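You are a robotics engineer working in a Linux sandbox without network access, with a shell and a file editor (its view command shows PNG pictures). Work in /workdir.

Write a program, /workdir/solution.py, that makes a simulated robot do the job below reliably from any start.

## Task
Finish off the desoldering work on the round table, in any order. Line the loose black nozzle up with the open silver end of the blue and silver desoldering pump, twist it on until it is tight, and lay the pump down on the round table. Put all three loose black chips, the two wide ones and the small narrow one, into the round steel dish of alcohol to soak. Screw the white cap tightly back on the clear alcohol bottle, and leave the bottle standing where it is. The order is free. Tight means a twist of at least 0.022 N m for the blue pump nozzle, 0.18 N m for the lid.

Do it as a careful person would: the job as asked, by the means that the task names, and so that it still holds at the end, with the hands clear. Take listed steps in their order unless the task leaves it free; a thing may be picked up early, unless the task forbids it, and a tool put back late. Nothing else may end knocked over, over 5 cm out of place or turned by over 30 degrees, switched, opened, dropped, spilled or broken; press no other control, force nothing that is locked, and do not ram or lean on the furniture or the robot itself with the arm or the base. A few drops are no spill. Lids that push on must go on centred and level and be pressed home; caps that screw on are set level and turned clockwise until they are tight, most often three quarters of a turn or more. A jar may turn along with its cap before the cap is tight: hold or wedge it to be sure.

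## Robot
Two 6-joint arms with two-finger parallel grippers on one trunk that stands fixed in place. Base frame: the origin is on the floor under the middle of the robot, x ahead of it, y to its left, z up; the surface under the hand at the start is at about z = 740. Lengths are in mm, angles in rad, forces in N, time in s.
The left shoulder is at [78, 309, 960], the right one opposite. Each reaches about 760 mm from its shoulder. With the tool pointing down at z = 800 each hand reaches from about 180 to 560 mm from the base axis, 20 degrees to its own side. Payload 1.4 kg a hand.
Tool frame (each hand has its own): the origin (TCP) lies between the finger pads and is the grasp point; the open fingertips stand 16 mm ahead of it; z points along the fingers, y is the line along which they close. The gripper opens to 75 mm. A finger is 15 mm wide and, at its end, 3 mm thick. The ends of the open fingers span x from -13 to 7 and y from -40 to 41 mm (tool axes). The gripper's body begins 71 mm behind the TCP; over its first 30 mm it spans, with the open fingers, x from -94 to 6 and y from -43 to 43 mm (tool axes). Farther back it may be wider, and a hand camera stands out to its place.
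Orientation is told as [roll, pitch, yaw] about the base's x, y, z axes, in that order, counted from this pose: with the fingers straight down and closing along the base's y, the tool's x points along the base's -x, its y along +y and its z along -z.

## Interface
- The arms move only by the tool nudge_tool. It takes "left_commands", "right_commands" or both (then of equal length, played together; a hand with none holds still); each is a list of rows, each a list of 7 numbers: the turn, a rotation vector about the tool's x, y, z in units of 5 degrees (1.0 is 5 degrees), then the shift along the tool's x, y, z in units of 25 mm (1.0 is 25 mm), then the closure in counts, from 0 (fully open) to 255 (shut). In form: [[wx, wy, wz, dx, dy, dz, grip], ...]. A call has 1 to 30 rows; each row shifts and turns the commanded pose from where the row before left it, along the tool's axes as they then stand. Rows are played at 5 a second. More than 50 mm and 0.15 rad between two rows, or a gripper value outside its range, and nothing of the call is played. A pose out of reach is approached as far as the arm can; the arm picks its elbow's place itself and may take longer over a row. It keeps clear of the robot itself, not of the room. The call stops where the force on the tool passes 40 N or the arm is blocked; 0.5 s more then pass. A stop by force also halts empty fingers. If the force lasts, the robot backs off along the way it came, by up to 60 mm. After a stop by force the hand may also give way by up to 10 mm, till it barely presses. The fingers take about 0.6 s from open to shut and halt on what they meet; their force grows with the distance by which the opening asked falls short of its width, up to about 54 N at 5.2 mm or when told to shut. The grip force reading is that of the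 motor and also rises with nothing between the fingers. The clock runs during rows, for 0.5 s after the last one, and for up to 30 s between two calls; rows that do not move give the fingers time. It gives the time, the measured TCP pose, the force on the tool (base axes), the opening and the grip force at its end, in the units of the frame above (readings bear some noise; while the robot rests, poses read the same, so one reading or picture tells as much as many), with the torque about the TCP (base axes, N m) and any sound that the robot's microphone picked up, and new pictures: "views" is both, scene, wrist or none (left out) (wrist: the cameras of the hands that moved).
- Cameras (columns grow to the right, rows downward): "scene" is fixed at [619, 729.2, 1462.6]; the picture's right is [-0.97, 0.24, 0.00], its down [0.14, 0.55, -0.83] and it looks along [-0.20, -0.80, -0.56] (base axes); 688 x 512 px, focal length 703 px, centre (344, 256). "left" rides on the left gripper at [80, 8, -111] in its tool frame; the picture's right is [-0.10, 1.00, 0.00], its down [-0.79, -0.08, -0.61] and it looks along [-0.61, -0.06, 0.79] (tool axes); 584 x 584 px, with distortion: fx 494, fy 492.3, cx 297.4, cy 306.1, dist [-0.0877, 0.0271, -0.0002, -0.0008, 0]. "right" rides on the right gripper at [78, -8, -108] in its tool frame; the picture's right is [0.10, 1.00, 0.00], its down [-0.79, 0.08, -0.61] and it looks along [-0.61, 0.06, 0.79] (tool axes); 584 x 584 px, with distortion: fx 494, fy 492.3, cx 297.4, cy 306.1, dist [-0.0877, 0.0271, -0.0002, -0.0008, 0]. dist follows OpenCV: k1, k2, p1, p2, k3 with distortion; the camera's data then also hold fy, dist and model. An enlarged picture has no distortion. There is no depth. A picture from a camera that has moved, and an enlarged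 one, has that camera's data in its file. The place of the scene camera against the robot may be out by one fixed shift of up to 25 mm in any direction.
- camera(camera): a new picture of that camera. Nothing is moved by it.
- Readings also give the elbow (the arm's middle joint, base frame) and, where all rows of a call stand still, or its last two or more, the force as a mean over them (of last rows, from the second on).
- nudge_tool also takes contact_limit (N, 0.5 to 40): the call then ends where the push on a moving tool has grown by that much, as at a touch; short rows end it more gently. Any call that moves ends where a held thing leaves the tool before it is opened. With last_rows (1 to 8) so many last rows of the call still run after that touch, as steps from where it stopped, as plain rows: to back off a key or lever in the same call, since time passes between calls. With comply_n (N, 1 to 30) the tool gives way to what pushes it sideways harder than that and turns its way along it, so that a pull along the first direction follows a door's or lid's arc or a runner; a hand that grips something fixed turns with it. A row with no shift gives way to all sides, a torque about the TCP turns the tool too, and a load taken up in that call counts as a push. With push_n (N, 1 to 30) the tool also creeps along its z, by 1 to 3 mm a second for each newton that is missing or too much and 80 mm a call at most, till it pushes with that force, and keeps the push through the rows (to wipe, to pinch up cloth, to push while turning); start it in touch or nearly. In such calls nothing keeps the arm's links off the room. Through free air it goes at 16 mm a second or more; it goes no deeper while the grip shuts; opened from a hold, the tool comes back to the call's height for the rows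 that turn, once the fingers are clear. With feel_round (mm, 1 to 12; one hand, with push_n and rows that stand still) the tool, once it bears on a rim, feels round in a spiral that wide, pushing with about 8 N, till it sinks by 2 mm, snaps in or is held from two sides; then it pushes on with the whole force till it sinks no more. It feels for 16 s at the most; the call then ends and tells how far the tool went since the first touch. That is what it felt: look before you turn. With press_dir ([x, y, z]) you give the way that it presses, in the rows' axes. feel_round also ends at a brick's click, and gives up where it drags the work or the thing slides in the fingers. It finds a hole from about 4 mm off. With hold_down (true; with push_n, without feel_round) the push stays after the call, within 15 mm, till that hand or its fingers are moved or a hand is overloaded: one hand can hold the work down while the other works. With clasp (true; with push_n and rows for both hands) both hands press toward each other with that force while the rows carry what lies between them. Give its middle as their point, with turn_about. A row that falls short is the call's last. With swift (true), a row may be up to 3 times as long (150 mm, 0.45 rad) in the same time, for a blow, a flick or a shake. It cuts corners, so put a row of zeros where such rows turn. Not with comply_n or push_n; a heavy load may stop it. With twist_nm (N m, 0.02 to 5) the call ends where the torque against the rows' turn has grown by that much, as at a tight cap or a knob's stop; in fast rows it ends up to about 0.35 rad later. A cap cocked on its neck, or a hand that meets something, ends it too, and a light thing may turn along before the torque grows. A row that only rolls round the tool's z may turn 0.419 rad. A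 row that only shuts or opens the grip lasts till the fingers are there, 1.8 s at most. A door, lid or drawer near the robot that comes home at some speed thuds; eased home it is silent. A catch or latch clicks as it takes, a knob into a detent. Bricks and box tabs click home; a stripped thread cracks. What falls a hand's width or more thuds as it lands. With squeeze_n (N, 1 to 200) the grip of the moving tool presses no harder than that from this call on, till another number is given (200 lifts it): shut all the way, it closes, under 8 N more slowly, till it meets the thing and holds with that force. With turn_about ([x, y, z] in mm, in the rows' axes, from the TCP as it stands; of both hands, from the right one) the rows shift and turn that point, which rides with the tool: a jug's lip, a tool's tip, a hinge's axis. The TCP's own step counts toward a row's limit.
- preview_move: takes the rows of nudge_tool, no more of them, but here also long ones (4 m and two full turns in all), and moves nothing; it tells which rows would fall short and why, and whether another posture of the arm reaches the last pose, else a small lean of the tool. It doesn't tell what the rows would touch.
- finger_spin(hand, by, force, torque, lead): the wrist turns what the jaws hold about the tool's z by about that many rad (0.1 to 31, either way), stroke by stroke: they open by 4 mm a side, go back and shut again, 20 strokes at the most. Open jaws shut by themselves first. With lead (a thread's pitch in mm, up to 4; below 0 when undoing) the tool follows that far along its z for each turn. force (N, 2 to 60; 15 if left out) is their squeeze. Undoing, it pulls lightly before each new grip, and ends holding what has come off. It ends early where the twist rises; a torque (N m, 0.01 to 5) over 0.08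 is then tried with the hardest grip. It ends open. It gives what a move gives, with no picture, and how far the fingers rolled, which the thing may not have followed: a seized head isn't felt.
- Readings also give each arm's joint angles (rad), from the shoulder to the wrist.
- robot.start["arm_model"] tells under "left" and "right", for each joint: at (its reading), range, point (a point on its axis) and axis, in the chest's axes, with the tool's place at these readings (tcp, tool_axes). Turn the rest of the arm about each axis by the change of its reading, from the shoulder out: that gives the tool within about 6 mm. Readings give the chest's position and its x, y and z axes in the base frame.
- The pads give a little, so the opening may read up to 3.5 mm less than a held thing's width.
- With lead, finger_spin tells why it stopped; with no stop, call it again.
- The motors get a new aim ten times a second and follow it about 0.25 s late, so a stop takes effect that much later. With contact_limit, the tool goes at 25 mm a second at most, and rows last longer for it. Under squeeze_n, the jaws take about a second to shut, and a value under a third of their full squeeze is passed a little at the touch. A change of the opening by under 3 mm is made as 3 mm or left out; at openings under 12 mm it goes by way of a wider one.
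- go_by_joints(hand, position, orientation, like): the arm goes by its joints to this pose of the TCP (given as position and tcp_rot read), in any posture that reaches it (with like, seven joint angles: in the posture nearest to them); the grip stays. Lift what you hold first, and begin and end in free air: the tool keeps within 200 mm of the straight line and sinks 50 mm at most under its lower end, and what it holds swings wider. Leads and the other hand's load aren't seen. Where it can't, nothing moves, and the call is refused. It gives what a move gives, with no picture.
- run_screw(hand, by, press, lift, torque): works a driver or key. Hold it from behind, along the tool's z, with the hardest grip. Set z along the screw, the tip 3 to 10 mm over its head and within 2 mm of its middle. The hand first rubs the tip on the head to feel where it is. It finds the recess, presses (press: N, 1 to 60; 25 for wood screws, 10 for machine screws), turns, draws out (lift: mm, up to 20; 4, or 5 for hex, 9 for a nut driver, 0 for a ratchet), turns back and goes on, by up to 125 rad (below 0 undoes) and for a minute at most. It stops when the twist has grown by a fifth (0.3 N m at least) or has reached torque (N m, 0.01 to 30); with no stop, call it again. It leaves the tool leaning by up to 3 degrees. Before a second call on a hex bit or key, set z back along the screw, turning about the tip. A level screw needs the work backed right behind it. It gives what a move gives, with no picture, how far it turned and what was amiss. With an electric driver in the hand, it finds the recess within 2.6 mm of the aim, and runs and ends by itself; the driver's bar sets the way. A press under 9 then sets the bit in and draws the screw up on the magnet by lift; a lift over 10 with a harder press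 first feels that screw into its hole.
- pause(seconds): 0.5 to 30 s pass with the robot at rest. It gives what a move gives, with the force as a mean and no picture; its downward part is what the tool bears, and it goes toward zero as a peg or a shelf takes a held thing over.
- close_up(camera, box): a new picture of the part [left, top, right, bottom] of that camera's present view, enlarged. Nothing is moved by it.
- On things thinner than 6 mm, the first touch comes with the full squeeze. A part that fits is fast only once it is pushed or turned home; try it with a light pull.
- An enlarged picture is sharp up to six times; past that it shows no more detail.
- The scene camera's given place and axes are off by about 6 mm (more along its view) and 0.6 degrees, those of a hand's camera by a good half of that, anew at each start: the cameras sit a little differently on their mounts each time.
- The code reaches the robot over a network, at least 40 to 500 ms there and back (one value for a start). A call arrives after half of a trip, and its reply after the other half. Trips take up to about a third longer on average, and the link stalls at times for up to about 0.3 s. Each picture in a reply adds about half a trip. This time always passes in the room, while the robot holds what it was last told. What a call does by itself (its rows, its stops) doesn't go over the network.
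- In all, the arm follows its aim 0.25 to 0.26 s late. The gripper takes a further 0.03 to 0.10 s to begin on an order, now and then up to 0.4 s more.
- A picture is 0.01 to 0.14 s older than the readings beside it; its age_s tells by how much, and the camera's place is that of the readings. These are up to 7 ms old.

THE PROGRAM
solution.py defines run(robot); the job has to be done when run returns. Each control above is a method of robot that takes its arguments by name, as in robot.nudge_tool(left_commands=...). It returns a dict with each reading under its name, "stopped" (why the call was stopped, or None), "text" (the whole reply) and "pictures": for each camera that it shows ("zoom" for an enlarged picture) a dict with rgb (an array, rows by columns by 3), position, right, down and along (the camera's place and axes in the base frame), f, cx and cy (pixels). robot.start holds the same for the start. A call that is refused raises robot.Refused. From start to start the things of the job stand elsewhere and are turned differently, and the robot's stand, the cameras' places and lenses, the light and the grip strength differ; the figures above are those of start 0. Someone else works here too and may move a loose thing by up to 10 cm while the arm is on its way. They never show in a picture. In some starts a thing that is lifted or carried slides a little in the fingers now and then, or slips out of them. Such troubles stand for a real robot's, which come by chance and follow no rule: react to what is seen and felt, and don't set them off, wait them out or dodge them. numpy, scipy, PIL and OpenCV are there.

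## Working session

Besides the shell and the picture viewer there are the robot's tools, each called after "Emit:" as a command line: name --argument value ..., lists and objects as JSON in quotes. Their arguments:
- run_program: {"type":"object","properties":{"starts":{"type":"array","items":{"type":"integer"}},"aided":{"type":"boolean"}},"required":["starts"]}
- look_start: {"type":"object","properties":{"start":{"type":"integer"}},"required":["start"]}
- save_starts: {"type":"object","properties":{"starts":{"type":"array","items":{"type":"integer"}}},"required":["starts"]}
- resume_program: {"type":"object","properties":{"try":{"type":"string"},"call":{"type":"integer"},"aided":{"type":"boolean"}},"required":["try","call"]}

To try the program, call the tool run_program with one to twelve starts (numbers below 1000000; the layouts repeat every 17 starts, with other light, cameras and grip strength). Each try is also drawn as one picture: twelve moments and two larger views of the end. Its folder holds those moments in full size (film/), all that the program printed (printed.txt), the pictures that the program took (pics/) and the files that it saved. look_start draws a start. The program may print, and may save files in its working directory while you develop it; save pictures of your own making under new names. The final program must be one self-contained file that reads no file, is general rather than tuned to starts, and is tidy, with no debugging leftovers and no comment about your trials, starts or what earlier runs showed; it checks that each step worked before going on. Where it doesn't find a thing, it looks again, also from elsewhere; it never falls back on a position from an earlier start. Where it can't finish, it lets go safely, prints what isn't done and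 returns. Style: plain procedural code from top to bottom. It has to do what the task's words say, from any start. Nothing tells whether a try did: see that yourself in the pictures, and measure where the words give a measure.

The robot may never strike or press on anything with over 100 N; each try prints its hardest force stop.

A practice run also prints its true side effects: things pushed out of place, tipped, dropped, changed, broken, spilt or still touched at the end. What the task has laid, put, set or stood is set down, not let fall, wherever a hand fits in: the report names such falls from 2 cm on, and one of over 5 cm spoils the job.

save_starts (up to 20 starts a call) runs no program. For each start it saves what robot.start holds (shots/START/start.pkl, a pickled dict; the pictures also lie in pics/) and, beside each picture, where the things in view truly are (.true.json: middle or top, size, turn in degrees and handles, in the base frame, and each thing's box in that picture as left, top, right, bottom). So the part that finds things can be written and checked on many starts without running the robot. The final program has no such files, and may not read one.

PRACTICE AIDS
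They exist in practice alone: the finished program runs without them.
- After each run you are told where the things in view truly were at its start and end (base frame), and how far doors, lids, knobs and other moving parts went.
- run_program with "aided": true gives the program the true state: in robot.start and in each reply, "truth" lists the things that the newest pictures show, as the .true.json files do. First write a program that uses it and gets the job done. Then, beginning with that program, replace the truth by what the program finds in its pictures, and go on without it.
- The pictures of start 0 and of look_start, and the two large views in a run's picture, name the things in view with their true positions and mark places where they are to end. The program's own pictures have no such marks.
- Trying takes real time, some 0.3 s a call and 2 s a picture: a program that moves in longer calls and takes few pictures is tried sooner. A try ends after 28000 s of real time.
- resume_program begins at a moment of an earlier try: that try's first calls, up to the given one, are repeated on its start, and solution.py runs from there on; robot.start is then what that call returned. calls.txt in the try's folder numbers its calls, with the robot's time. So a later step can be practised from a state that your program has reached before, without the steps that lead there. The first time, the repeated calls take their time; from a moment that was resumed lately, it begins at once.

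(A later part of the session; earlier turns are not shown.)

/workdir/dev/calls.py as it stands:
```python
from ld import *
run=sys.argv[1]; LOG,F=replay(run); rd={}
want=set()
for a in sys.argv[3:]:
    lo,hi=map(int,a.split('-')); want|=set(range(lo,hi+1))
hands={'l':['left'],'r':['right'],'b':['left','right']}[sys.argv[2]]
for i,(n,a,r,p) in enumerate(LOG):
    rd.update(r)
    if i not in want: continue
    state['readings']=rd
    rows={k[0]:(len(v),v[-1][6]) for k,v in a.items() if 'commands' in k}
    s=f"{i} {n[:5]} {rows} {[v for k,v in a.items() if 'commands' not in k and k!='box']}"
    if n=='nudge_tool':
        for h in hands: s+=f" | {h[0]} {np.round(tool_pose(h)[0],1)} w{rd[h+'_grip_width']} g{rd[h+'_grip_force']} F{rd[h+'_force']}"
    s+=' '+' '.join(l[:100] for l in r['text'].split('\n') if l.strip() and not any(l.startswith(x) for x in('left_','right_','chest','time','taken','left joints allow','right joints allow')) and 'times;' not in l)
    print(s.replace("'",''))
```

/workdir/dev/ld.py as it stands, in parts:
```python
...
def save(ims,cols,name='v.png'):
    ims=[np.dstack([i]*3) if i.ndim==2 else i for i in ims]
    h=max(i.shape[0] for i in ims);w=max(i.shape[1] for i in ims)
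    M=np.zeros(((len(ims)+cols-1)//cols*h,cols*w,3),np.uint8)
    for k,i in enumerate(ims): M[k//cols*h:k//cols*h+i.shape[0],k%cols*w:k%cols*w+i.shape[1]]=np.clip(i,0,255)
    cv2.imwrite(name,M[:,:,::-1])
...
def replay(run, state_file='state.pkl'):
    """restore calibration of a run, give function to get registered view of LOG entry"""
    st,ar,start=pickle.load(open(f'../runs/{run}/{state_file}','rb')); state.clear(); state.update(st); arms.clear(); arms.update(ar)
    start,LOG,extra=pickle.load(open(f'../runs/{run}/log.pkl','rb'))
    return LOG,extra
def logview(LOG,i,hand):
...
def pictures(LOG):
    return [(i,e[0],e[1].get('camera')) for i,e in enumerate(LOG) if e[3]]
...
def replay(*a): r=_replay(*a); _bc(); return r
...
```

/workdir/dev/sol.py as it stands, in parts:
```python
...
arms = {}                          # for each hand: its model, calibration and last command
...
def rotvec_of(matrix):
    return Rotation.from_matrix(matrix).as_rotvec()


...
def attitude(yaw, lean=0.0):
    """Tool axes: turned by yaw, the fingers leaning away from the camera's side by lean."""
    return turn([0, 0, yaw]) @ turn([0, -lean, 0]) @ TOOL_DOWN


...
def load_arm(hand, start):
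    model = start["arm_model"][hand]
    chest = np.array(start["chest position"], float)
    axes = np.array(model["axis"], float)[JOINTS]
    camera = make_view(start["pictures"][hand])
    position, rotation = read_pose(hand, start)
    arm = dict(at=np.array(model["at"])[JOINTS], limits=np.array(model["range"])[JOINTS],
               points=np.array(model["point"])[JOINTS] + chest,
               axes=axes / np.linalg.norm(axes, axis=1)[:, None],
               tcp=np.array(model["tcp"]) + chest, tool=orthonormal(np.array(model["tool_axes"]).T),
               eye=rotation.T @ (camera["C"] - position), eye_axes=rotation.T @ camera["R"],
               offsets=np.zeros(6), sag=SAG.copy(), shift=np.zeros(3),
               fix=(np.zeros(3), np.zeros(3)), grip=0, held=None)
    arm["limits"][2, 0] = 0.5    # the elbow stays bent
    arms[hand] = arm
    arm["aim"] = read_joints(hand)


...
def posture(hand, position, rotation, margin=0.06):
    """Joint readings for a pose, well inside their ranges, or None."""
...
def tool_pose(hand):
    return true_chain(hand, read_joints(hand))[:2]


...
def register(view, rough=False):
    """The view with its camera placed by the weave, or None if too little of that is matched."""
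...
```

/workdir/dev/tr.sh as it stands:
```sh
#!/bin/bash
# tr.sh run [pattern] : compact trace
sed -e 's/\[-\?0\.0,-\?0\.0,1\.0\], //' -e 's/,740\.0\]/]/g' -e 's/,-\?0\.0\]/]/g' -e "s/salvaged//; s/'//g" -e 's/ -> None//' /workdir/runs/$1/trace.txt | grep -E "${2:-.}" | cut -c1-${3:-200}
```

Emit:
run_program --starts '[63,64,65,66,67,68,69,70,71,72,73,74]'

```text
start 63: the program ran to its end; ended at 572 s after 354 calls; force stops 0; side effects: none; picture: runs/034_start63/film.png
truly, at the start (base frame, mm): alcohol bottle middle [473.0, 158.0, 806.0], turned -89.0 degrees; salvaged KVM3618T driver chip middle [423.0, -198.0, 742.0], turned -39.0 degrees; wash dish middle [490.0, -101.0, 763.0], turned 24.0 degrees; salvaged KVM3618 driver chip middle [452.0, -245.0, 742.0], turned -88.0 degrees; logic chip middle [385.0, -139.0, 743.0], turned 55.0 degrees; blue desoldering pump middle [384.0, -14.0, 750.0], turned -52.0 degrees; round table top [530.0, -35.0, 740.0], turned -45.0 degrees; blue pump nozzle middle [332.0, -120.0, 753.0], turned -45.0 degrees; blue pump release button middle [395.0, -6.0, 761.0], slid to -0.0 (shut 0.0, open 2.0); lid middle [290.0, 35.0, 748.0], turned -45.0 degrees; blue pump plunger middle [434.0, 24.0, 753.0], slid to -0.0 (shut 0.0, open 26.0); blue soldering iron middle [624.0, -232.0, 755.0], turned -97.0 degrees; white pocket screwdriver middle [650.0, -110.0, 746.0], turned 174.0 degrees
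truly, at the end (base frame, mm): alcohol bottle middle [474.0, 154.0, 806.0], turned -89.0 degrees; wash dish middle [490.0, -101.0, 763.0], turned 24.0 degrees; logic chip middle [509.0, -85.0, 747.0], turned 128.0 degrees; blue desoldering pump middle [384.0, -12.0, 750.0], turned -52.0 degrees; round table top [530.0, -35.0, 740.0], turned -45.0 degrees
truly, parts that move: blue pump release button slides from 0 (shut) to 2 (open) mm: -0 at the start, -0 to -0 on the way, -0 at the end; blue pump plunger slides from 0 (shut) to 26 (open) mm: -0 at the start, -0 to -0 on the way, -0 at the end; green pump plunger slides from 0 (shut) to 26 (open) mm: -0 at the start, -0 to -0 on the way, -0 at the end

start 64: the program ran to its end; ended at 762 s after 386 calls; force stops 0; side effects: none; picture: runs/034_start64/film.png
truly, at the start (base frame, mm): alcohol bottle middle [496.0, 276.0, 806.0], turned 62.0 degrees; salvaged KVM3618T driver chip middle [509.0, 40.0, 742.0], turned -158.0 degrees; wash dish middle [552.0, -28.0, 763.0], turned -45.0 degrees; salvaged KVM3618 driver chip middle [502.0, -129.0, 742.0], turned 48.0 degrees; logic chip middle [512.0, -86.0, 743.0], turned -45.0 degrees; blue desoldering pump middle [419.0, 92.0, 750.0], turned -52.0 degrees; round table top [566.0, 71.0, 740.0], turned -45.0 degrees; blue pump nozzle middle [368.0, -14.0, 753.0], turned -45.0 degrees; lid middle [325.0, 141.0, 748.0], turned -45.0 degrees; blue pump release button middle [430.0, 100.0, 761.0], slid to -0.0 (shut 0.0, open 2.0); blue pump plunger middle [469.0, 130.0, 753.0], slid to -0.0 (shut 0.0, open 26.0)
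truly, at the end (base frame, mm): alcohol bottle middle [495.0, 273.0, 806.0], turned 60.0 degrees; salvaged KVM3618T driver chip middle [555.0, -34.0, 746.0], turned -155.0 degrees; wash dish middle [552.0, -28.0, 763.0], turned -45.0 degrees; salvaged KVM3618 driver chip middle [564.0, -11.0, 749.0], turned 148.0 degrees; logic chip middle [543.0, -20.0, 750.0], turned -28.0 degrees; blue desoldering pump middle [422.0, 93.0, 750.0], turned -54.0 degrees; round table top [566.0, 71.0, 740.0], turned -45.0 degrees; lid middle [495.0, 273.0, 868.0], turned -3.0 degrees
truly, parts that move: blue pump release button slides from 0 (shut) to 2 (open) mm: -0 at the start, -0 to -0 on the way, -0 at the end; blue pump plunger slides from 0 (shut) to 26 (open) mm: -0 at the start, -0 to -0 on the way, -0 at the end; green pump plunger slides from 0 (shut) to 26 (open) mm: -0 at the start, -0 to -0 on the way, -0 at the end

start 65: the program ran to its end; ended at 660 s after 344 calls; force stops 0; side effects: none; picture: runs/034_start65/film.png
truly, at the start (base frame, mm): alcohol bottle middle [359.0, 146.0, 806.0], turned 79.0 degrees; salvaged KVM3618T driver chip middle [448.0, -232.0, 742.0], turned 119.0 degrees; wash dish middle [481.0, -99.0, 763.0], turned -45.0 degrees; salvaged KVM3618 driver chip middle [365.0, -86.0, 742.0], turned 135.0 degrees; logic chip middle [417.0, -20.0, 743.0], turned -144.0 degrees; blue desoldering pump middle [348.0, 21.0, 750.0], turned -52.0 degrees; round table top [495.0, 0.0, 740.0], turned -45.0 degrees; lid middle [255.0, 71.0, 748.0], turned -45.0 degrees; blue pump release button middle [360.0, 30.0, 761.0], slid to -0.0 (shut 0.0, open 2.0); blue pump plunger middle [399.0, 60.0, 753.0], slid to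 -0.0 (shut 0.0, open 26.0); blue pump nozzle middle [297.0, -85.0, 753.0], turned -45.0 degrees; newspaper middle [586.0, 100.0, 744.0], its own corners [[427.0, 76.0, 740.0], [454.0, 46.0, 740.0], [652.0, 227.0, 740.0], [626.0, 256.0, 740.0]], 57% lying open
truly, at the end (base frame, mm): alcohol bottle middle [360.0, 145.0, 806.0], turned 78.0 degrees; wash dish middle [481.0, -99.0, 763.0], turned -45.0 degrees; salvaged KVM3618 driver chip middle [463.0, -93.0, 746.0], turned 70.0 degrees; logic chip middle [493.0, -80.0, 747.0], turned 142.0 degrees; blue desoldering pump middle [351.0, 19.0, 750.0], turned -52.0 degrees; round table top [495.0, 0.0, 740.0], turned -45.0 degrees; lid middle [360.0, 145.0, 868.0], turned 42.0 degrees
truly, parts that move: blue pump release button slides from 0 (shut) to 2 (open) mm: -0 at the start, -0 to -0 on the way, -0 at the end; blue pump plunger slides from 0 (shut) to 26 (open) mm: -0 at the start, -0 to -0 on the way, -0 at the end; green pump plunger slides from 0 (shut) to 26 (open) mm: -0 at the start, -0 to -0 on the way, -0 at the end

start 66: the program ran to its end; ended at 716 s after 384 calls; force stops 0; side effects: none; picture: runs/034_start66/film.png
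truly, at the start (base frame, mm): alcohol bottle middle [428.0, 79.0, 806.0], turned -91.0 degrees; salvaged KVM3618T driver chip middle [509.0, -164.0, 742.0], turned 127.0 degrees; wash dish middle [574.0, -100.0, 763.0], turned -127.0 degrees; salvaged KVM3618 driver chip middle [554.0, -281.0, 742.0], turned -151.0 degrees; logic chip middle [485.0, -114.0, 743.0], turned 151.0 degrees; blue desoldering pump middle [454.0, -14.0, 750.0], turned -52.0 degrees; round table top [601.0, -35.0, 740.0], turned -45.0 degrees; blue pump nozzle middle [403.0, -120.0, 753.0], turned -45.0 degrees; lid middle [361.0, 35.0, 748.0], turned -45.0 degrees; blue pump plunger middle [505.0, 25.0, 753.0], slid to -0.0 (shut 0.0, open 26.0)
truly, at the end (base frame, mm): alcohol bottle middle [427.0, 77.0, 806.0], turned -98.0 degrees; salvaged KVM3618T driver chip middle [579.0, -84.0, 750.0], turned 172.0 degrees; wash dish middle [574.0, -100.0, 763.0], turned -127.0 degrees; logic chip middle [560.0, -100.0, 750.0], turned 172.0 degrees; blue desoldering pump middle [453.0, -11.0, 750.0], turned -52.0 degrees; round table top [601.0, -35.0, 740.0], turned -45.0 degrees
truly, parts that move: blue pump plunger slides from 0 (shut) to 26 (open) mm: -0 at the start, -0 to -0 on the way, -0 at the end; blue pump release button slides from 0 (shut) to 2 (open) mm: -0 at the start, -0 to -0 on the way, -0 at the end; green pump plunger slides from 0 (shut) to 26 (open) mm: -0 at the start, -0 to -0 on the way, -0 at the end
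Could not put the narrow chip into the dish: the fingers missed the narrow chip.

start 67: the program ran to its end; ended at 637 s after 376 calls; force stops 0; side effects: none; picture: runs/034_start67/film.png
truly, at the start (base frame, mm): alcohol bottle middle [486.0, 133.0, 806.0], turned 60.0 degrees; salvaged KVM3618T driver chip middle [589.0, -140.0, 742.0], turned -146.0 degrees; wash dish middle [513.0, -82.0, 763.0], turned 52.0 degrees; salvaged KVM3618 driver chip middle [538.0, -263.0, 742.0], turned -148.0 degrees; logic chip middle [467.0, -138.0, 743.0], turned -41.0 degrees; blue desoldering pump middle [454.0, -14.0, 750.0], turned -52.0 degrees; round table top [601.0, -35.0, 740.0], turned -45.0 degrees; blue pump nozzle middle [403.0, -120.0, 753.0], turned -45.0 degrees; lid middle [361.0, 35.0, 748.0], turned -45.0 degrees; blue pump release button middle [466.0, -5.0, 761.0], slid to -0.0 (shut 0.0, open 2.0); blue pump plunger middle [505.0, 25.0, 753.0], slid to -0.0 (shut 0.0, open 26.0)
truly, at the end (base frame, mm): alcohol bottle middle [485.0, 135.0, 806.0], turned 60.0 degrees; salvaged KVM3618T driver chip middle [506.0, -71.0, 749.0], turned -159.0 degrees; wash dish middle [513.0, -82.0, 763.0], turned 52.0 degrees; logic chip middle [488.0, -91.0, 748.0], turned -71.0 degrees; blue desoldering pump middle [453.0, -15.0, 750.0], turned -64.0 degrees; round table top [601.0, -35.0, 740.0], turned -45.0 degrees
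truly, parts that move: blue pump release button slides from 0 (shut) to 2 (open) mm: -0 at the start, -0 to -0 on the way, -0 at the end; blue pump plunger slides from 0 (shut) to 26 (open) mm: -0 at the start, -0 to -0 on the way, -0 at the end; green pump plunger slides from 0 (shut) to 26 (open) mm: -0 at the start, -0 to -0 on the way, -0 at the end

start 68: the program ran to its end; ended at 635 s after 362 calls; force stops 0; side effects: none; picture: runs/034_start68/film.png
truly, at the start (base frame, mm): alcohol bottle middle [421.0, 126.0, 806.0], turned 173.0 degrees; salvaged KVM3618T driver chip middle [370.0, -169.0, 742.0], turned -114.0 degrees; wash dish middle [484.0, -107.0, 763.0], turned 86.0 degrees; salvaged KVM3618 driver chip middle [461.0, -256.0, 742.0], turned -111.0 degrees; logic chip middle [423.0, -49.0, 743.0], turned 89.0 degrees; blue desoldering pump middle [384.0, -14.0, 750.0], turned -52.0 degrees; round table top [530.0, -35.0, 740.0], turned -45.0 degrees; blue pump nozzle middle [332.0, -120.0, 753.0], turned -45.0 degrees; blue pump release button middle [395.0, -5.0, 761.0], slid to -0.0 (shut 0.0, open 2.0); lid middle [290.0, 35.0, 748.0], turned -45.0 degrees; blue pump plunger middle [434.0, 24.0, 753.0], slid to -0.0 (shut 0.0, open 26.0); blue soldering iron middle [624.0, -232.0, 755.0], turned -97.0 degrees; white pocket screwdriver middle [650.0, -110.0, 746.0], turned 174.0 degrees
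truly, at the end (base frame, mm): alcohol bottle middle [418.0, 119.0, 806.0], turned 177.0 degrees; salvaged KVM3618T driver chip middle [493.0, -120.0, 749.0], turned 28.0 degrees; wash dish middle [484.0, -107.0, 763.0], turned 86.0 degrees; logic chip middle [494.0, -97.0, 751.0], turned 50.0 degrees; blue desoldering pump middle [385.0, -14.0, 750.0], turned -53.0 degrees; round table top [530.0, -35.0, 740.0], turned -45.0 degrees; blue pump plunger middle [437.0, 23.0, 753.0], slid to -0.0 (shut 0.0, open 26.0); white pocket screwdriver middle [650.0, -110.0, 746.0], turned 174.0 degrees; blue pump nozzle middle [313.0, -68.0, 750.0], turned -53.0 degrees; blue soldering iron middle [624.0, -232.0, 755.0], turned -97.0 degrees; newspaper middle [621.0, 65.0, 744.0], its own corners [[462.0, 41.0, 740.0], [489.0, 11.0, 740.0], [687.0, 192.0, 740.0], [661.0, 221.0, 740.0]], 57% lying open; lid middle [418.0, 119.0, 868.0], turned 39.0 degrees; set square middle [731.0, -68.0, 741.0], turned -45.0 degrees; blue iron cord middle [753.0, -379.0, 744.0]
truly, parts that move: blue pump release button slides from 0 (shut) to 2 (open) mm: -0 at the start, -0 to -0 on the way, -0 at the end; blue pump plunger slides from 0 (shut) to 26 (open) mm: -0 at the start, -0 to -0 on the way, -0 at the end
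Could not take the hands away: the left arm cannot reach a place it needs.
Could not take the hands away: the left arm cannot reach a place it needs.
Could not take the hands away: the left arm cannot reach a place it needs.
Could not take the hands away: the left arm cannot reach a place it needs.
Could not take the hands away: the left arm cannot reach a place it needs.
Could not take the hands away: the left arm cannot reach a place it needs.

start 69: the program ran to its end; ended at 693 s after 371 calls; force stops 0; side effects: none; picture: runs/034_start69/film.png
truly, at the start (base frame, mm): alcohol bottle middle [423.0, 144.0, 806.0], turned -93.0 degrees; salvaged KVM3618T driver chip middle [436.0, -72.0, 742.0], turned 137.0 degrees; wash dish middle [523.0, -94.0, 763.0], turned 147.0 degrees; salvaged KVM3618 driver chip middle [546.0, -265.0, 742.0], turned 69.0 degrees; logic chip middle [513.0, -216.0, 743.0], turned -60.0 degrees; blue desoldering pump middle [419.0, 21.0, 750.0], turned -52.0 degrees; round table top [566.0, 0.0, 740.0], turned -45.0 degrees; lid middle [325.0, 71.0, 748.0], turned -45.0 degrees; blue pump nozzle middle [368.0, -85.0, 753.0], turned -45.0 degrees; blue pump release button middle [430.0, 30.0, 761.0], slid to -0.0 (shut 0.0, open 2.0); blue pump plunger middle [469.0, 60.0, 753.0], slid to -0.0 (shut 0.0, open 26.0); newspaper middle [657.0, 100.0, 744.0], its own corners [[498.0, 76.0, 740.0], [524.0, 46.0, 740.0], [722.0, 227.0, 740.0], [697.0, 256.0, 740.0]], 57% lying open; blue soldering iron middle [659.0, -197.0, 755.0], turned -97.0 degrees; white pocket screwdriver middle [686.0, -75.0, 746.0], turned 174.0 degrees
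truly, at the end (base frame, mm): alcohol bottle middle [423.0, 142.0, 806.0], turned -91.0 degrees; salvaged KVM3618T driver chip middle [535.0, -107.0, 746.0], turned -159.0 degrees; wash dish middle [523.0, -94.0, 763.0], turned 147.0 degrees; blue desoldering pump middle [423.0, 25.0, 750.0], turned -53.0 degrees; round table top [566.0, 0.0, 740.0], turned -45.0 degrees
truly, parts that move: blue pump release button slides from 0 (shut) to 2 (open) mm: -0 at the start, -0 to -0 on the way, -0 at the end; blue pump plunger slides from 0 (shut) to 26 (open) mm: -0 at the start, -0 to -0 on the way, -0 at the end

start 70: the program ran to its end; ended at 567 s after 348 calls; force stops 0; side effects: none; picture: runs/034_start70/film.png
truly, at the start (base frame, mm): alcohol bottle middle [402.0, 195.0, 806.0], turned 1.0 degrees; salvaged KVM3618T driver chip middle [372.0, -81.0, 742.0], turned 101.0 degrees; wash dish middle [481.0, -99.0, 763.0], turned -45.0 degrees; salvaged KVM3618 driver chip middle [408.0, -202.0, 742.0], turned -112.0 degrees; logic chip middle [383.0, -3.0, 743.0], turned -127.0 degrees; blue desoldering pump middle [348.0, 21.0, 750.0], turned -52.0 degrees; round table top [495.0, 0.0, 740.0], turned -45.0 degrees; lid middle [255.0, 71.0, 748.0], turned -45.0 degrees; blue pump release button middle [360.0, 30.0, 761.0], slid to -0.0 (shut 0.0, open 2.0); blue pump nozzle middle [297.0, -85.0, 753.0], turned -45.0 degrees; blue pump plunger middle [399.0, 60.0, 753.0], slid to -0.0 (shut 0.0, open 26.0); newspaper middle [586.0, 100.0, 744.0], its own corners [[427.0, 76.0, 740.0], [454.0, 46.0, 740.0], [652.0, 227.0, 740.0], [626.0, 256.0, 740.0]], 57% lying open; white pocket screwdriver middle [615.0, -74.0, 746.0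], turned 174.0 degrees
truly, at the end (base frame, mm): alcohol bottle middle [403.0, 196.0, 806.0], turned -2.0 degrees; salvaged KVM3618T driver chip middle [492.0, -117.0, 746.0], turned -151.0 degrees; wash dish middle [481.0, -99.0, 763.0], turned -45.0 degrees; logic chip middle [463.0, -115.0, 747.0], turned -46.0 degrees; blue desoldering pump middle [347.0, 27.0, 750.0], turned -53.0 degrees; round table top [495.0, 0.0, 740.0], turned -45.0 degrees; lid middle [403.0, 196.0, 868.0], turned 24.0 degrees
truly, parts that move: blue pump release button slides from 0 (shut) to 2 (open) mm: -0 at the start, -0 to -0 on the way, -0 at the end; blue pump plunger slides from 0 (shut) to 26 (open) mm: -0 at the start, -0 to -0 on the way, -0 at the end; green pump plunger slides from 0 (shut) to 26 (open) mm: -0 at the start, -0 to -0 on the way, -0 at the end

start 71: the program ran to its end; ended at 718 s after 371 calls; force stops 0; side effects: none; picture: runs/034_start71/film.png
truly, at the start (base frame, mm): alcohol bottle middle [450.0, 205.0, 806.0], turned -102.0 degrees; salvaged KVM3618T driver chip middle [406.0, -97.0, 742.0], turned -119.0 degrees; wash dish middle [465.0, 6.0, 763.0], turned 49.0 degrees; salvaged KVM3618 driver chip middle [482.0, -187.0, 742.0], turned -61.0 degrees; logic chip middle [454.0, -114.0, 743.0], turned 163.0 degrees; blue desoldering pump middle [384.0, 56.0, 750.0], turned -52.0 degrees; round table top [530.0, 36.0, 740.0], turned -45.0 degrees; blue pump nozzle middle [332.0, -49.0, 753.0], turned -45.0 degrees; blue pump release button middle [395.0, 65.0, 761.0], slid to -0.0 (shut 0.0, open 2.0); lid middle [290.0, 106.0, 748.0], turned -45.0 degrees; blue pump plunger middle [434.0, 95.0, 753.0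], slid to -0.0 (shut 0.0, open 26.0)
truly, at the end (base frame, mm): alcohol bottle middle [450.0, 204.0, 806.0], turned -108.0 degrees; salvaged KVM3618T driver chip middle [466.0, -11.0, 749.0], turned -17.0 degrees; wash dish middle [465.0, 6.0, 763.0], turned 49.0 degrees; blue desoldering pump middle [383.0, 60.0, 750.0], turned -54.0 degrees; round table top [530.0, 36.0, 740.0], turned -45.0 degrees; lid middle [450.0, 204.0, 868.0], turned 22.0 degrees
truly, parts that move: blue pump release button slides from 0 (shut) to 2 (open) mm: -0 at the start, -0 to -0 on the way, -0 at the end; blue pump plunger slides from 0 (shut) to 26 (open) mm: -0 at the start, -0 to -0 on the way, -0 at the end; green pump plunger slides from 0 (shut) to 26 (open) mm: -0 at the start, -0 to -0 on the way, -0 at the end

start 72: the program ran to its end; ended at 565 s after 307 calls; force stops 0; side effects: none; picture: runs/034_start72/film.png
truly, at the start (base frame, mm): alcohol bottle middle [402.0, 99.0, 806.0], turned 107.0 degrees; salvaged KVM3618T driver chip middle [404.0, -201.0, 742.0], turned 105.0 degrees; wash dish middle [462.0, -148.0, 763.0], turned 52.0 degrees; salvaged KVM3618 driver chip middle [492.0, -261.0, 742.0], turned -46.0 degrees; logic chip middle [431.0, -85.0, 743.0], turned 40.0 degrees; blue desoldering pump middle [384.0, -14.0, 750.0], turned -52.0 degrees; round table top [530.0, -35.0, 740.0], turned -45.0 degrees; blue pump nozzle middle [332.0, -120.0, 753.0], turned -45.0 degrees; blue pump release button middle [395.0, -5.0, 761.0], slid to -0.0 (shut 0.0, open 2.0); lid middle [290.0, 35.0, 748.0], turned -45.0 degrees; blue pump plunger middle [434.0, 24.0, 753.0], slid to -0.0 (shut 0.0, open 26.0); blue soldering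 iron middle [624.0, -232.0, 755.0], turned -97.0 degrees; white pocket screwdriver middle [650.0, -110.0, 746.0], turned 174.0 degrees
truly, at the end (base frame, mm): alcohol bottle middle [401.0, 96.0, 806.0], turned 112.0 degrees; salvaged KVM3618T driver chip middle [469.0, -165.0, 746.0], turned -145.0 degrees; wash dish middle [462.0, -148.0, 763.0], turned 52.0 degrees; logic chip middle [478.0, -134.0, 747.0], turned -53.0 degrees; blue desoldering pump middle [388.0, -16.0, 750.0], turned -52.0 degrees; round table top [530.0, -35.0, 740.0], turned -45.0 degrees
truly, parts that move: blue pump release button slides from 0 (shut) to 2 (open) mm: -0 at the start, -0 to -0 on the way, -0 at the end; blue pump plunger slides from 0 (shut) to 26 (open) mm: -0 at the start, -0 to -0 on the way, -0 at the end; green pump plunger slides from 0 (shut) to 26 (open) mm: -0 at the start, -0 to -0 on the way, -0 at the end

start 73: the program ran to its end; ended at 636 s after 328 calls; force stops 0; side effects: none; picture: runs/034_start73/film.png
truly, at the start (base frame, mm): alcohol bottle middle [449.0, 230.0, 806.0], turned -18.0 degrees; salvaged KVM3618T driver chip middle [506.0, -222.0, 742.0], turned -103.0 degrees; wash dish middle [437.0, -18.0, 763.0], turned -132.0 degrees; salvaged KVM3618 driver chip middle [470.0, -181.0, 742.0], turned 121.0 degrees; logic chip middle [476.0, -128.0, 743.0], turned 124.0 degrees; blue desoldering pump middle [384.0, 56.0, 750.0], turned -52.0 degrees; round table top [530.0, 35.0, 740.0], turned -45.0 degrees; blue pump nozzle middle [332.0, -49.0, 753.0], turned -45.0 degrees; blue pump release button middle [395.0, 65.0, 761.0], slid to -0.0 (shut 0.0, open 2.0); lid middle [290.0, 106.0, 748.0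], turned -45.0 degrees; blue pump plunger middle [434.0, 95.0, 753.0], slid to -0.0 (shut 0.0, open 26.0)
truly, at the end (base frame, mm): alcohol bottle middle [451.0, 229.0, 806.0], turned -17.0 degrees; wash dish middle [437.0, -18.0, 763.0], turned -132.0 degrees; blue desoldering pump middle [380.0, 60.0, 750.0], turned -53.0 degrees; round table top [530.0, 35.0, 740.0], turned -45.0 degrees; lid middle [451.0, 229.0, 868.0], turned 24.0 degrees
truly, parts that move: blue pump release button slides from 0 (shut) to 2 (open) mm: -0 at the start, -0 to -0 on the way, -0 at the end; blue pump plunger slides from 0 (shut) to 26 (open) mm: -0 at the start, -0 to -0 on the way, -0 at the end

start 74: the program ran to its end; ended at 604 s after 385 calls; force stops 0; side effects: none; picture: runs/034_start74/film.png
truly, at the start (base frame, mm): alcohol bottle middle [415.0, 194.0, 806.0], turned 32.0 degrees; salvaged KVM3618T driver chip middle [455.0, -132.0, 742.0], turned -43.0 degrees; wash dish middle [467.0, -13.0, 763.0], turned 3.0 degrees; salvaged KVM3618 driver chip middle [489.0, -215.0, 742.0], turned -8.0 degrees; logic chip middle [374.0, -97.0, 743.0], turned -66.0 degrees; blue desoldering pump middle [384.0, 56.0, 750.0], turned -52.0 degrees; round table top [530.0, 35.0, 740.0], turned -45.0 degrees; blue pump nozzle middle [332.0, -49.0, 753.0], turned -45.0 degrees; blue pump release button middle [395.0, 65.0, 761.0], slid to -0.0 (shut 0.0, open 2.0); lid middle [290.0, 106.0, 748.0], turned -45.0 degrees; blue pump plunger middle [434.0, 95.0, 753.0], slid to -0.0 (shut 0.0, open 26.0); blue soldering iron middle [624.0, -161.0, 755.0], turned -97.0 degrees; white pocket screwdriver middle [650.0, -39.0, 746.0], turned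 174.0 degrees
truly, at the end (base frame, mm): alcohol bottle middle [417.0, 194.0, 806.0], turned 34.0 degrees; wash dish middle [467.0, -13.0, 763.0], turned 3.0 degrees; logic chip middle [485.0, 3.0, 747.0], turned -54.0 degrees; blue desoldering pump middle [387.0, 57.0, 750.0], turned -54.0 degrees; round table top [530.0, 35.0, 740.0], turned -45.0 degrees; lid middle [417.0, 194.0, 868.0], turned 39.0 degrees
truly, parts that move: blue pump release button slides from 0 (shut) to 2 (open) mm: -0 at the start, -0 to -0 on the way, -0 at the end; blue pump plunger slides from 0 (shut) to 26 (open) mm: -0 at the start, -0 to -0 on the way, -0 at the end
```

```bash
cd /workdir/dev; ./tr.sh 034_start68 . 220 | tail -16; python3 calls.py 034_start68 b 352-362 | cut -c1-250; ./tr.sh 034_start66 'narrow|RAISED|touch' 220 | tail -22
```

```text
[309 548.3] plan_release -> [[497.1,-125.1,769.3], M, M] 
[313 559.7] find -> (dish, [491.4,-115.7], 0.0, 0.62) 
[318 566.1] touch right wide chip from [0.9,0.3,16.6] miss [-0.2,-1.0,0.5] foot [497.8,-127.7,756.6] F [-0.6, 0.0, 1.3]
[319 567.4] touch right wide chip from [-0.2,-1.0,5.5] miss [0.0,1.8,-0.3] foot [498.1,-124.7,750.8] F [-1.4, -0.9, 0.2]
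[322 570.7] find -> (dish, [491.3,-115.7], 0.0, 0.64) 
[323 574.0] check_left_in_dish []
[326 583.2] best_way (narrow chip, [430.7,-57.4], 1.53, 0.94) ... -> [left, -1.57, 0.55] 
[330 593.6] refine_flat -> (narrow chip, [431.8,-57.4], 1.53, 0.9) d=[1.2,-0.1] dyaw=0.00
[340 604.0] touch left None from [1.0,-0.1,3.0] miss [0.0,-0.4,2.6] foot None F [1.0, -1.6, -0.1]
[342 607.8] pick_up (narrow chip, [430.7,-57.4], 1.53, 0.94) [left, -1.57, 0.55] w=18.6 foot=[6.7,0.0,19.5]
[342 607.8] plan_release -> [[497.7,-109.9,774.6], M, M] 
[346 614.2] find -> (dish, [490.5,-114.9], 0.0, 0.68) 
[356 625.5] touch left narrow chip from [-1.2,-0.7,14.7] miss [2.4,-0.8,7.1] foot [503.5,-112.2,765.7] F [0.0, -1.1, 3.0]
[357 627.6] touch left narrow chip from [2.4,-0.8,12.1] miss [-0.0,-1.9,3.1] foot [500.9,-113.1,756.6] F [4.7, -4.0, 1.2]
[360 631.0] find -> (dish, [490.7,-115.2], 0.0, 0.69) 
[361 633.5] check_left_in_dish []
352 nudge {l: (3, 255)} [] | l [ 500.5 -115.4  810.9] w18.6 g16.4 F[4.5, -3.8, 1.1] | r [ 137.  -487.9 1012.1] w75.0 g0.1 F[0.1, -0.9, 1.0] 
353 nudge {l: (2, 255)} [] | l [ 499.5 -110.6  794.5] w18.6 g16.5 F[-0.2, 0.4, 0.9] | r [ 137.  -487.9 1012.1] w75.0 g0.1 F[0.3, -1.4, 0.3] 
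354 nudge {l: (1, 255)} [] | l [ 498.  -111.8  794.9] w18.6 g16.2 F[9.2, -7.1, -1.5] | r [ 137.  -487.9 1012.1] w75.0 g0.0 F[-0.2, -0.5, 0.6] 
355 nudge {l: (2, 255)} [] | l [ 501.6 -112.   787.3] w18.6 g15.8 F[0.0, -1.1, 3.0] | r [ 137.  -487.9 1012.1] w75.0 g0.1 F[0.9, -1.7, 0.4] 
356 nudge {l: (7, 255)} [] | l [ 499.2 -113.   778.3] w18.6 g16.0 F[4.7, -4.0, 1.2] | r [ 137.  -487.9 1012.1] w75.0 g0.0 F[1.0, -1.4, 0.2] 
357 nudge {l: (1, 171)} [200] | l [ 499.4 -112.6  777.3] w24.6 g0.1 F[-2.5, 2.7, 1.4] | r [ 137.  -487.8 1011.9] w75.0 g0.0 F[1.8, -0.7, 0.1] 
358 nudge {l: (7, 171)} [] | l [ 500.1 -109.4  837.1] w24.6 g0.0 F[7.2, -8.3, 1.1] | r [ 137.  -487.8 1011.9] w75.0 g0.0 F[0.6, -1.2, 0.3] 
359 camer {} [left] 
360 nudge {l: (1, 255)} [10] | l [ 499.5 -108.7  836.6] w0.0 g42.0 F[-3.9, 4.0, 0.1] | r [ 137.  -487.8 1011.9] w75.0 g0.0 F[-0.5, -1.1, 0.6] 
361 nudge {l: (1, 204)} [200] | l [ 499.5 -109.1  836.9] w15.0 g0.1 F[-0.7, 0.9, -0.8] | r [ 137.  -487.8 1011.9] w75.0 g0.0 F[0.1, -1.9, 0.2] 
[172 308.4] touch left None from [0.2,-0.7,3.8] miss [2.1,0.2,2.7] foot None F [2.1, -1.5, 0.8]
[202 368.9] touch right nozzle from [0.3,-0.3,5.8] miss [0.2,0.3,1.4] foot [441.4,-141.6,943.6] F [4.3, 2.0, 3.9]
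[204 375.3] touch right nozzle from [0.7,-1.1,-11.1] miss [0.4,-0.9,-4.4] foot [441.6,-143.3,949.8] F [-6.1, -2.3, -3.8]
[205 376.6] touch right nozzle from [0.5,-1.2,4.6] miss [0.3,-0.8,2.9] foot [441.6,-142.9,948.0] F [6.4, 2.0, 1.6]
[242 460.4] touch left pump from [-0.3,-0.5,9.0] miss [-0.4,1.5,4.6] foot [444.5,-7.8,740.5] F [-3.6, 4.9, 3.3]
[261 493.1] touch right None from [0.2,1.0,2.8] miss [-3.1,-0.8,-0.3] foot None F [-9.3, -0.4, 0.9]
[275 512.0] touch right wide chip from [0.8,0.7,17.3] miss [-0.23,-0.26,0.9] foot [575.4,-102.7,756.6] F [-3.3, -2.1, 1.9]
[276 513.5] touch right wide chip from [-0.2,-0.3,5.9] miss [-1.2,1.0,0.1] foot [574.5,-101.5,750.8] F [1.2, 0.8, 2.0]
[292 541.8] touch right None from [0.3,0.7,2.2] miss [0.68,0.21,0.7] foot None F [1.1, 1.9, 1.8]
[305 561.3] touch right wide chip from [1.7,0.1,17.9] miss [0.45,0.6,0.96] foot [568.6,-80.7,758.7] F [0.1, 0.4, 0.4]
[306 562.9] touch right wide chip from [0.4,0.6,6.0] miss [1.8,-0.5,0.1] foot [570.1,-81.7,752.9] F [0.4, -0.4, 3.1]
[313 579.2] best_way (narrow chip, [476.7,-109.0], 2.66, 0.94) ... -> [right, -1.57, 0.7] 
[317 588.2] refine_flat -> (narrow chip, [477.2,-108.0], 2.62, 0.81) d=[0.6,1.0] dyaw=-0.04
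[326 598.3] touch right None from [0.4,0.8,3.2] miss [0.01,-0.65,-0.52] foot None F [-4.0, -1.3, 0.3]
[327 600.5] pick_up RAISED Trouble(the fingers missed the narrow chip)
[355 661.6] find -> (narrow chip, [523.6,-22.4], 0.26, 0.92) 
[355 661.6] best_way (narrow chip, [523.6,-22.4], 0.26, 0.92) ... -> [right, 0.0, 0.55] 
[359 677.7] refine_flat -> (narrow chip, [523.0,-21.9], 0.26, 0.72) d=[-0.58,0.53] dyaw=0.00
[365 685.0] touch right None from [-0.5,0.8,2.9] miss [0.2,-1.7,-0.4] foot None F [-5.8, -2.7, 1.9]
[367 688.5] pick_up (narrow chip, [523.6,-22.4], 0.26, 0.92) [right, 0.0, 0.55] w=6.4 foot=[7.7,0.1,16.7]
[376 701.0] touch right narrow chip from [-0.9,0.4,14.0] miss [0.88,-0.19,0.67] foot [550.1,-93.5,760.6] F [-0.8, 0.5, 2.2]
[377 702.4] touch right narrow chip from [0.9,-0.2,5.7] miss [0.05,0.96,-0.21] foot [549.3,-92.3,754.7] F [-2.9, -0.7, 0.9]
```

View /workdir/runs/034_start68/film.png

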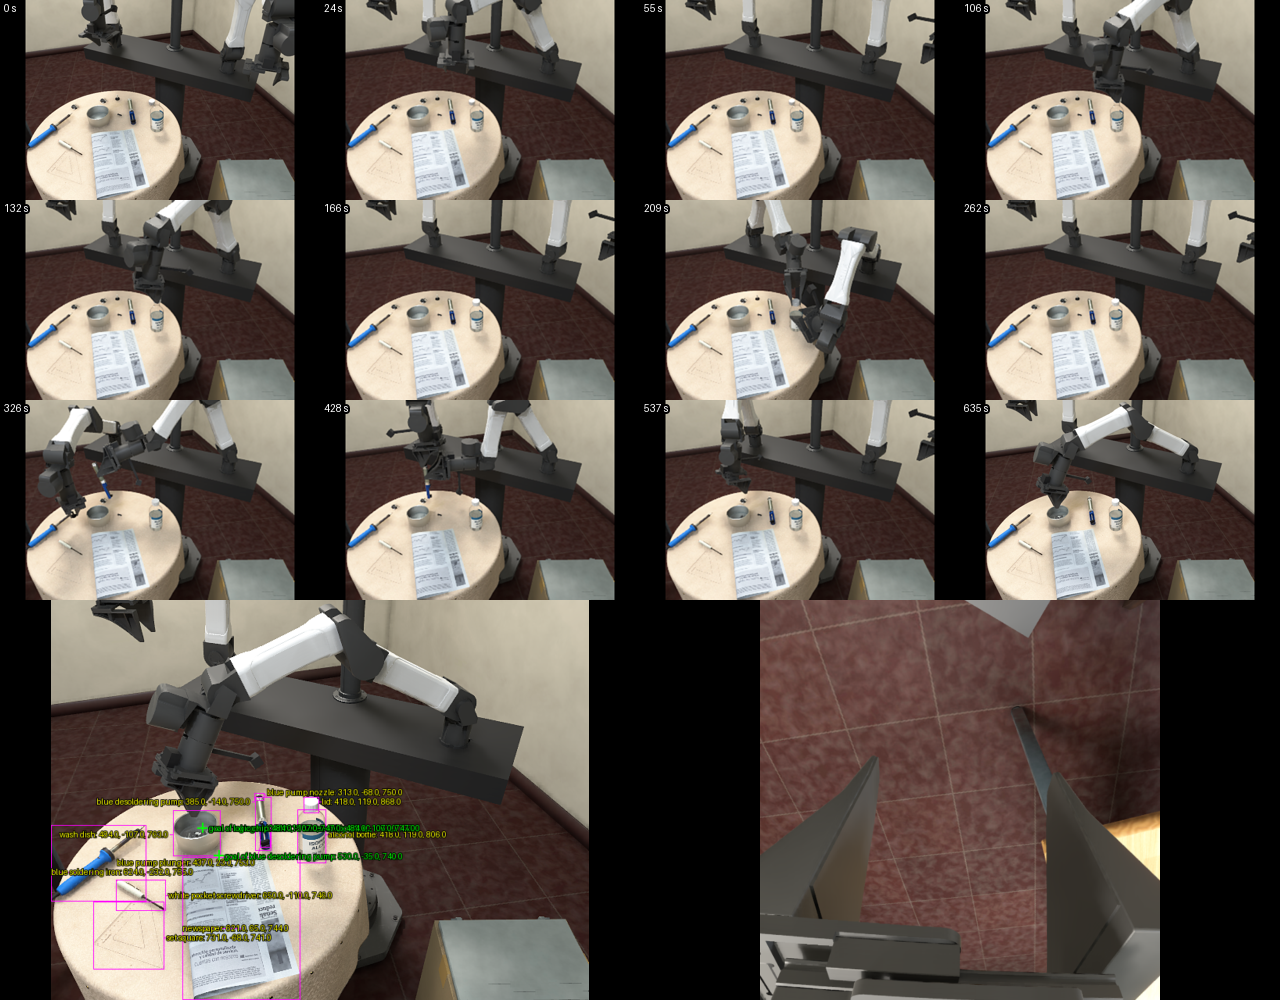

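```bash
cd /workdir/dev; cat > t90.py <<'E'
from ld import *
np.set_printoptions(precision=3)
LOG,F=replay('034_start68')
v=logview(LOG,359,'left')
placed=register(v)
arm=arms['left']; hand='left'
position, rotation = tool_pose(hand)
seen_rotation = placed["R"] @ arm["eye_axes"].T
seen_position = placed["C"] - seen_rotation @ arm["eye"]
print(len(placed['points']),seen_position-position,rotvec_of(seen_rotation@rotation.T))
P=np.array([135.,490,1010]); R=attitude(1.2)
print(posture(hand,P,R,0.01), arm['limits'].T)
arm['fix']=(seen_position-position,rotvec_of(seen_rotation@rotation.T))
print(posture(hand,P,R,0.01))
for r in sorted(glob.glob('../runs/034_*')):
    replay(os.path.basename(r))
    print([ (lambda q:None if q is None else np.minimum(q-arms[h]['limits'][:,0],arms[h]['limits'][:,1]-q).round(2).tolist())(posture(h,np.array([135.,s*490,1010]),attitude(s*1.2),0.0)) for h,s in (('left',1),('right',-1))])
E
python3 t90.py
```

```text
124 [-3.96   4.015 -4.063] [ 0.009 -0.005 -0.011]
[-1.215 -0.064  1.766  1.512  1.559 -0.065] [[-2.583 -1.536  0.5   -1.536  0.035 -2.059]
 [ 3.019  2.059  3.054  1.536  3.107  2.059]]
None
[[1.39, 1.46, 1.27, 0.08, 1.53, 2.05], [1.38, 1.46, 1.27, 0.07, 1.53, 2.05]]
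[[1.38, 1.46, 1.28, 0.11, 1.53, 2.02], [1.38, 1.45, 1.27, 0.13, 1.49, 2.03]]
[[1.4, 1.45, 1.28, 0.13, 1.52, 2.04], [1.38, 1.46, 1.27, 0.11, 1.53, 2.01]]
[[1.41, 1.45, 1.27, 0.16, 1.53, 2.03], [1.36, 1.46, 1.28, 0.11, 1.5, 2.02]]
[[1.42, 1.45, 1.28, 0.15, 1.51, 2.03], [1.35, 1.46, 1.27, 0.08, 1.47, 1.98]]
[[1.37, 1.47, 1.27, 0.02, 1.52, 1.99], [1.39, 1.46, 1.27, 0.07, 1.51, 2.01]]
[[1.41, 1.46, 1.27, 0.08, 1.52, 2.06], [1.37, 1.46, 1.26, 0.05, 1.51, 2.05]]
[[1.41, 1.46, 1.26, 0.15, 1.51, 1.99], [1.37, 1.46, 1.27, 0.08, 1.51, 2.06]]
[[1.38, 1.45, 1.27, 0.11, 1.52, 2.06], [1.37, 1.46, 1.27, 0.12, 1.46, 2.04]]
[[1.39, 1.46, 1.26, 0.11, 1.51, 2.04], [1.38, 1.46, 1.27, 0.13, 1.52, 2.06]]
[[1.38, 1.46, 1.27, 0.08, 1.53, 2.04], [1.41, 1.45, 1.27, 0.11, 1.52, 2.0]]
[[1.39, 1.45, 1.27, 0.09, 1.53, 2.03], [1.39, 1.45, 1.26, 0.09, 1.53, 2.01]]
```

```bash
cd /workdir/dev; python3 calls.py 034_start66 r 314-329 | cut -c1-200; cat > t91.py <<'E'
from ld import *
LOG,F=replay('034_start66')
P=[p for p in pictures(LOG) if 313<p[0]<336]
print(P)
save([logview(LOG,p[0],p[2])['rgb'] for p in P[:2]],2)
E
python3 t91.py
```

```text
314 nudge {r: (1, 0)} [] | r [ 472.6 -114.   817.4] w75.0 g0.0 F[-0.1, 0.0, 1.7] 
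315 nudge {r: (1, 146)} [200] | r [ 473.5 -114.6  817.2] w31.8 g0.1 F[-1.9, 0.4, 0.5] 
316 camer {} [right] 
317 nudge {r: (2, 146)} [] | r [ 472.9 -114.2  788.7] w31.8 g0.2 F[-2.2, -1.4, 3.2] 
318 nudge {r: (1, 146)} [] | r [ 472.8 -116.9  784.7] w31.8 g0.0 F[-2.9, -0.3, 3.2] 
319 nudge {r: (3, 146)} [] | r [ 473.4 -114.2  765. ] w31.8 g0.1 F[-0.9, -0.4, 2.4] 
320 camer {} [right] 
321 nudge {r: (1, 146)} [] | r [ 471.8 -114.2  759.7] w31.8 g0.0 F[0.8, -0.4, 2.6] 
322 nudge {r: (1, 146)} [] | r [ 470.4 -113.5  759.8] w31.8 g0.1 F[-2.3, -0.7, -0.1] 
323 nudge {r: (1, 146)} [] | r [ 472.7 -114.   760.9] w31.8 g0.1 F[-3.3, -0.4, 0.4] 
324 nudge {r: (1, 146)} [] | r [ 472.1 -112.3  760.4] w31.8 g0.1 F[-4.0, -1.7, 1.7] 
325 nudge {r: (2, 146)} [] | r [ 471.7 -113.7  756.7] w31.8 g0.1 F[-4.0, -1.3, 0.3] 
326 nudge {r: (1, 255)} [20] | r [ 472.8 -113.5  757. ] w0.0 g40.1 F[-2.4, -0.6, 0.7] 
327 nudge {r: (1, 204)} [200] | r [ 472.3 -113.8  756.8] w15.0 g0.1 F[-3.7, -1.4, 1.7] 
328 nudge {r: (5, 204)} [] | r [ 472.1 -114.1  818. ] w15.0 g0.1 F[-0.9, 0.5, -3.7] 
329 nudge {r: (26, 204)} [] | r [ 134.6 -488.6 1012.4] w15.0 g0.1 F[1.0, -0.7, -2.1] 
[(316, 'camera', 'right'), (320, 'camera', 'right'), (332, 'camera', 'left'), (334, 'camera', 'left')]
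```

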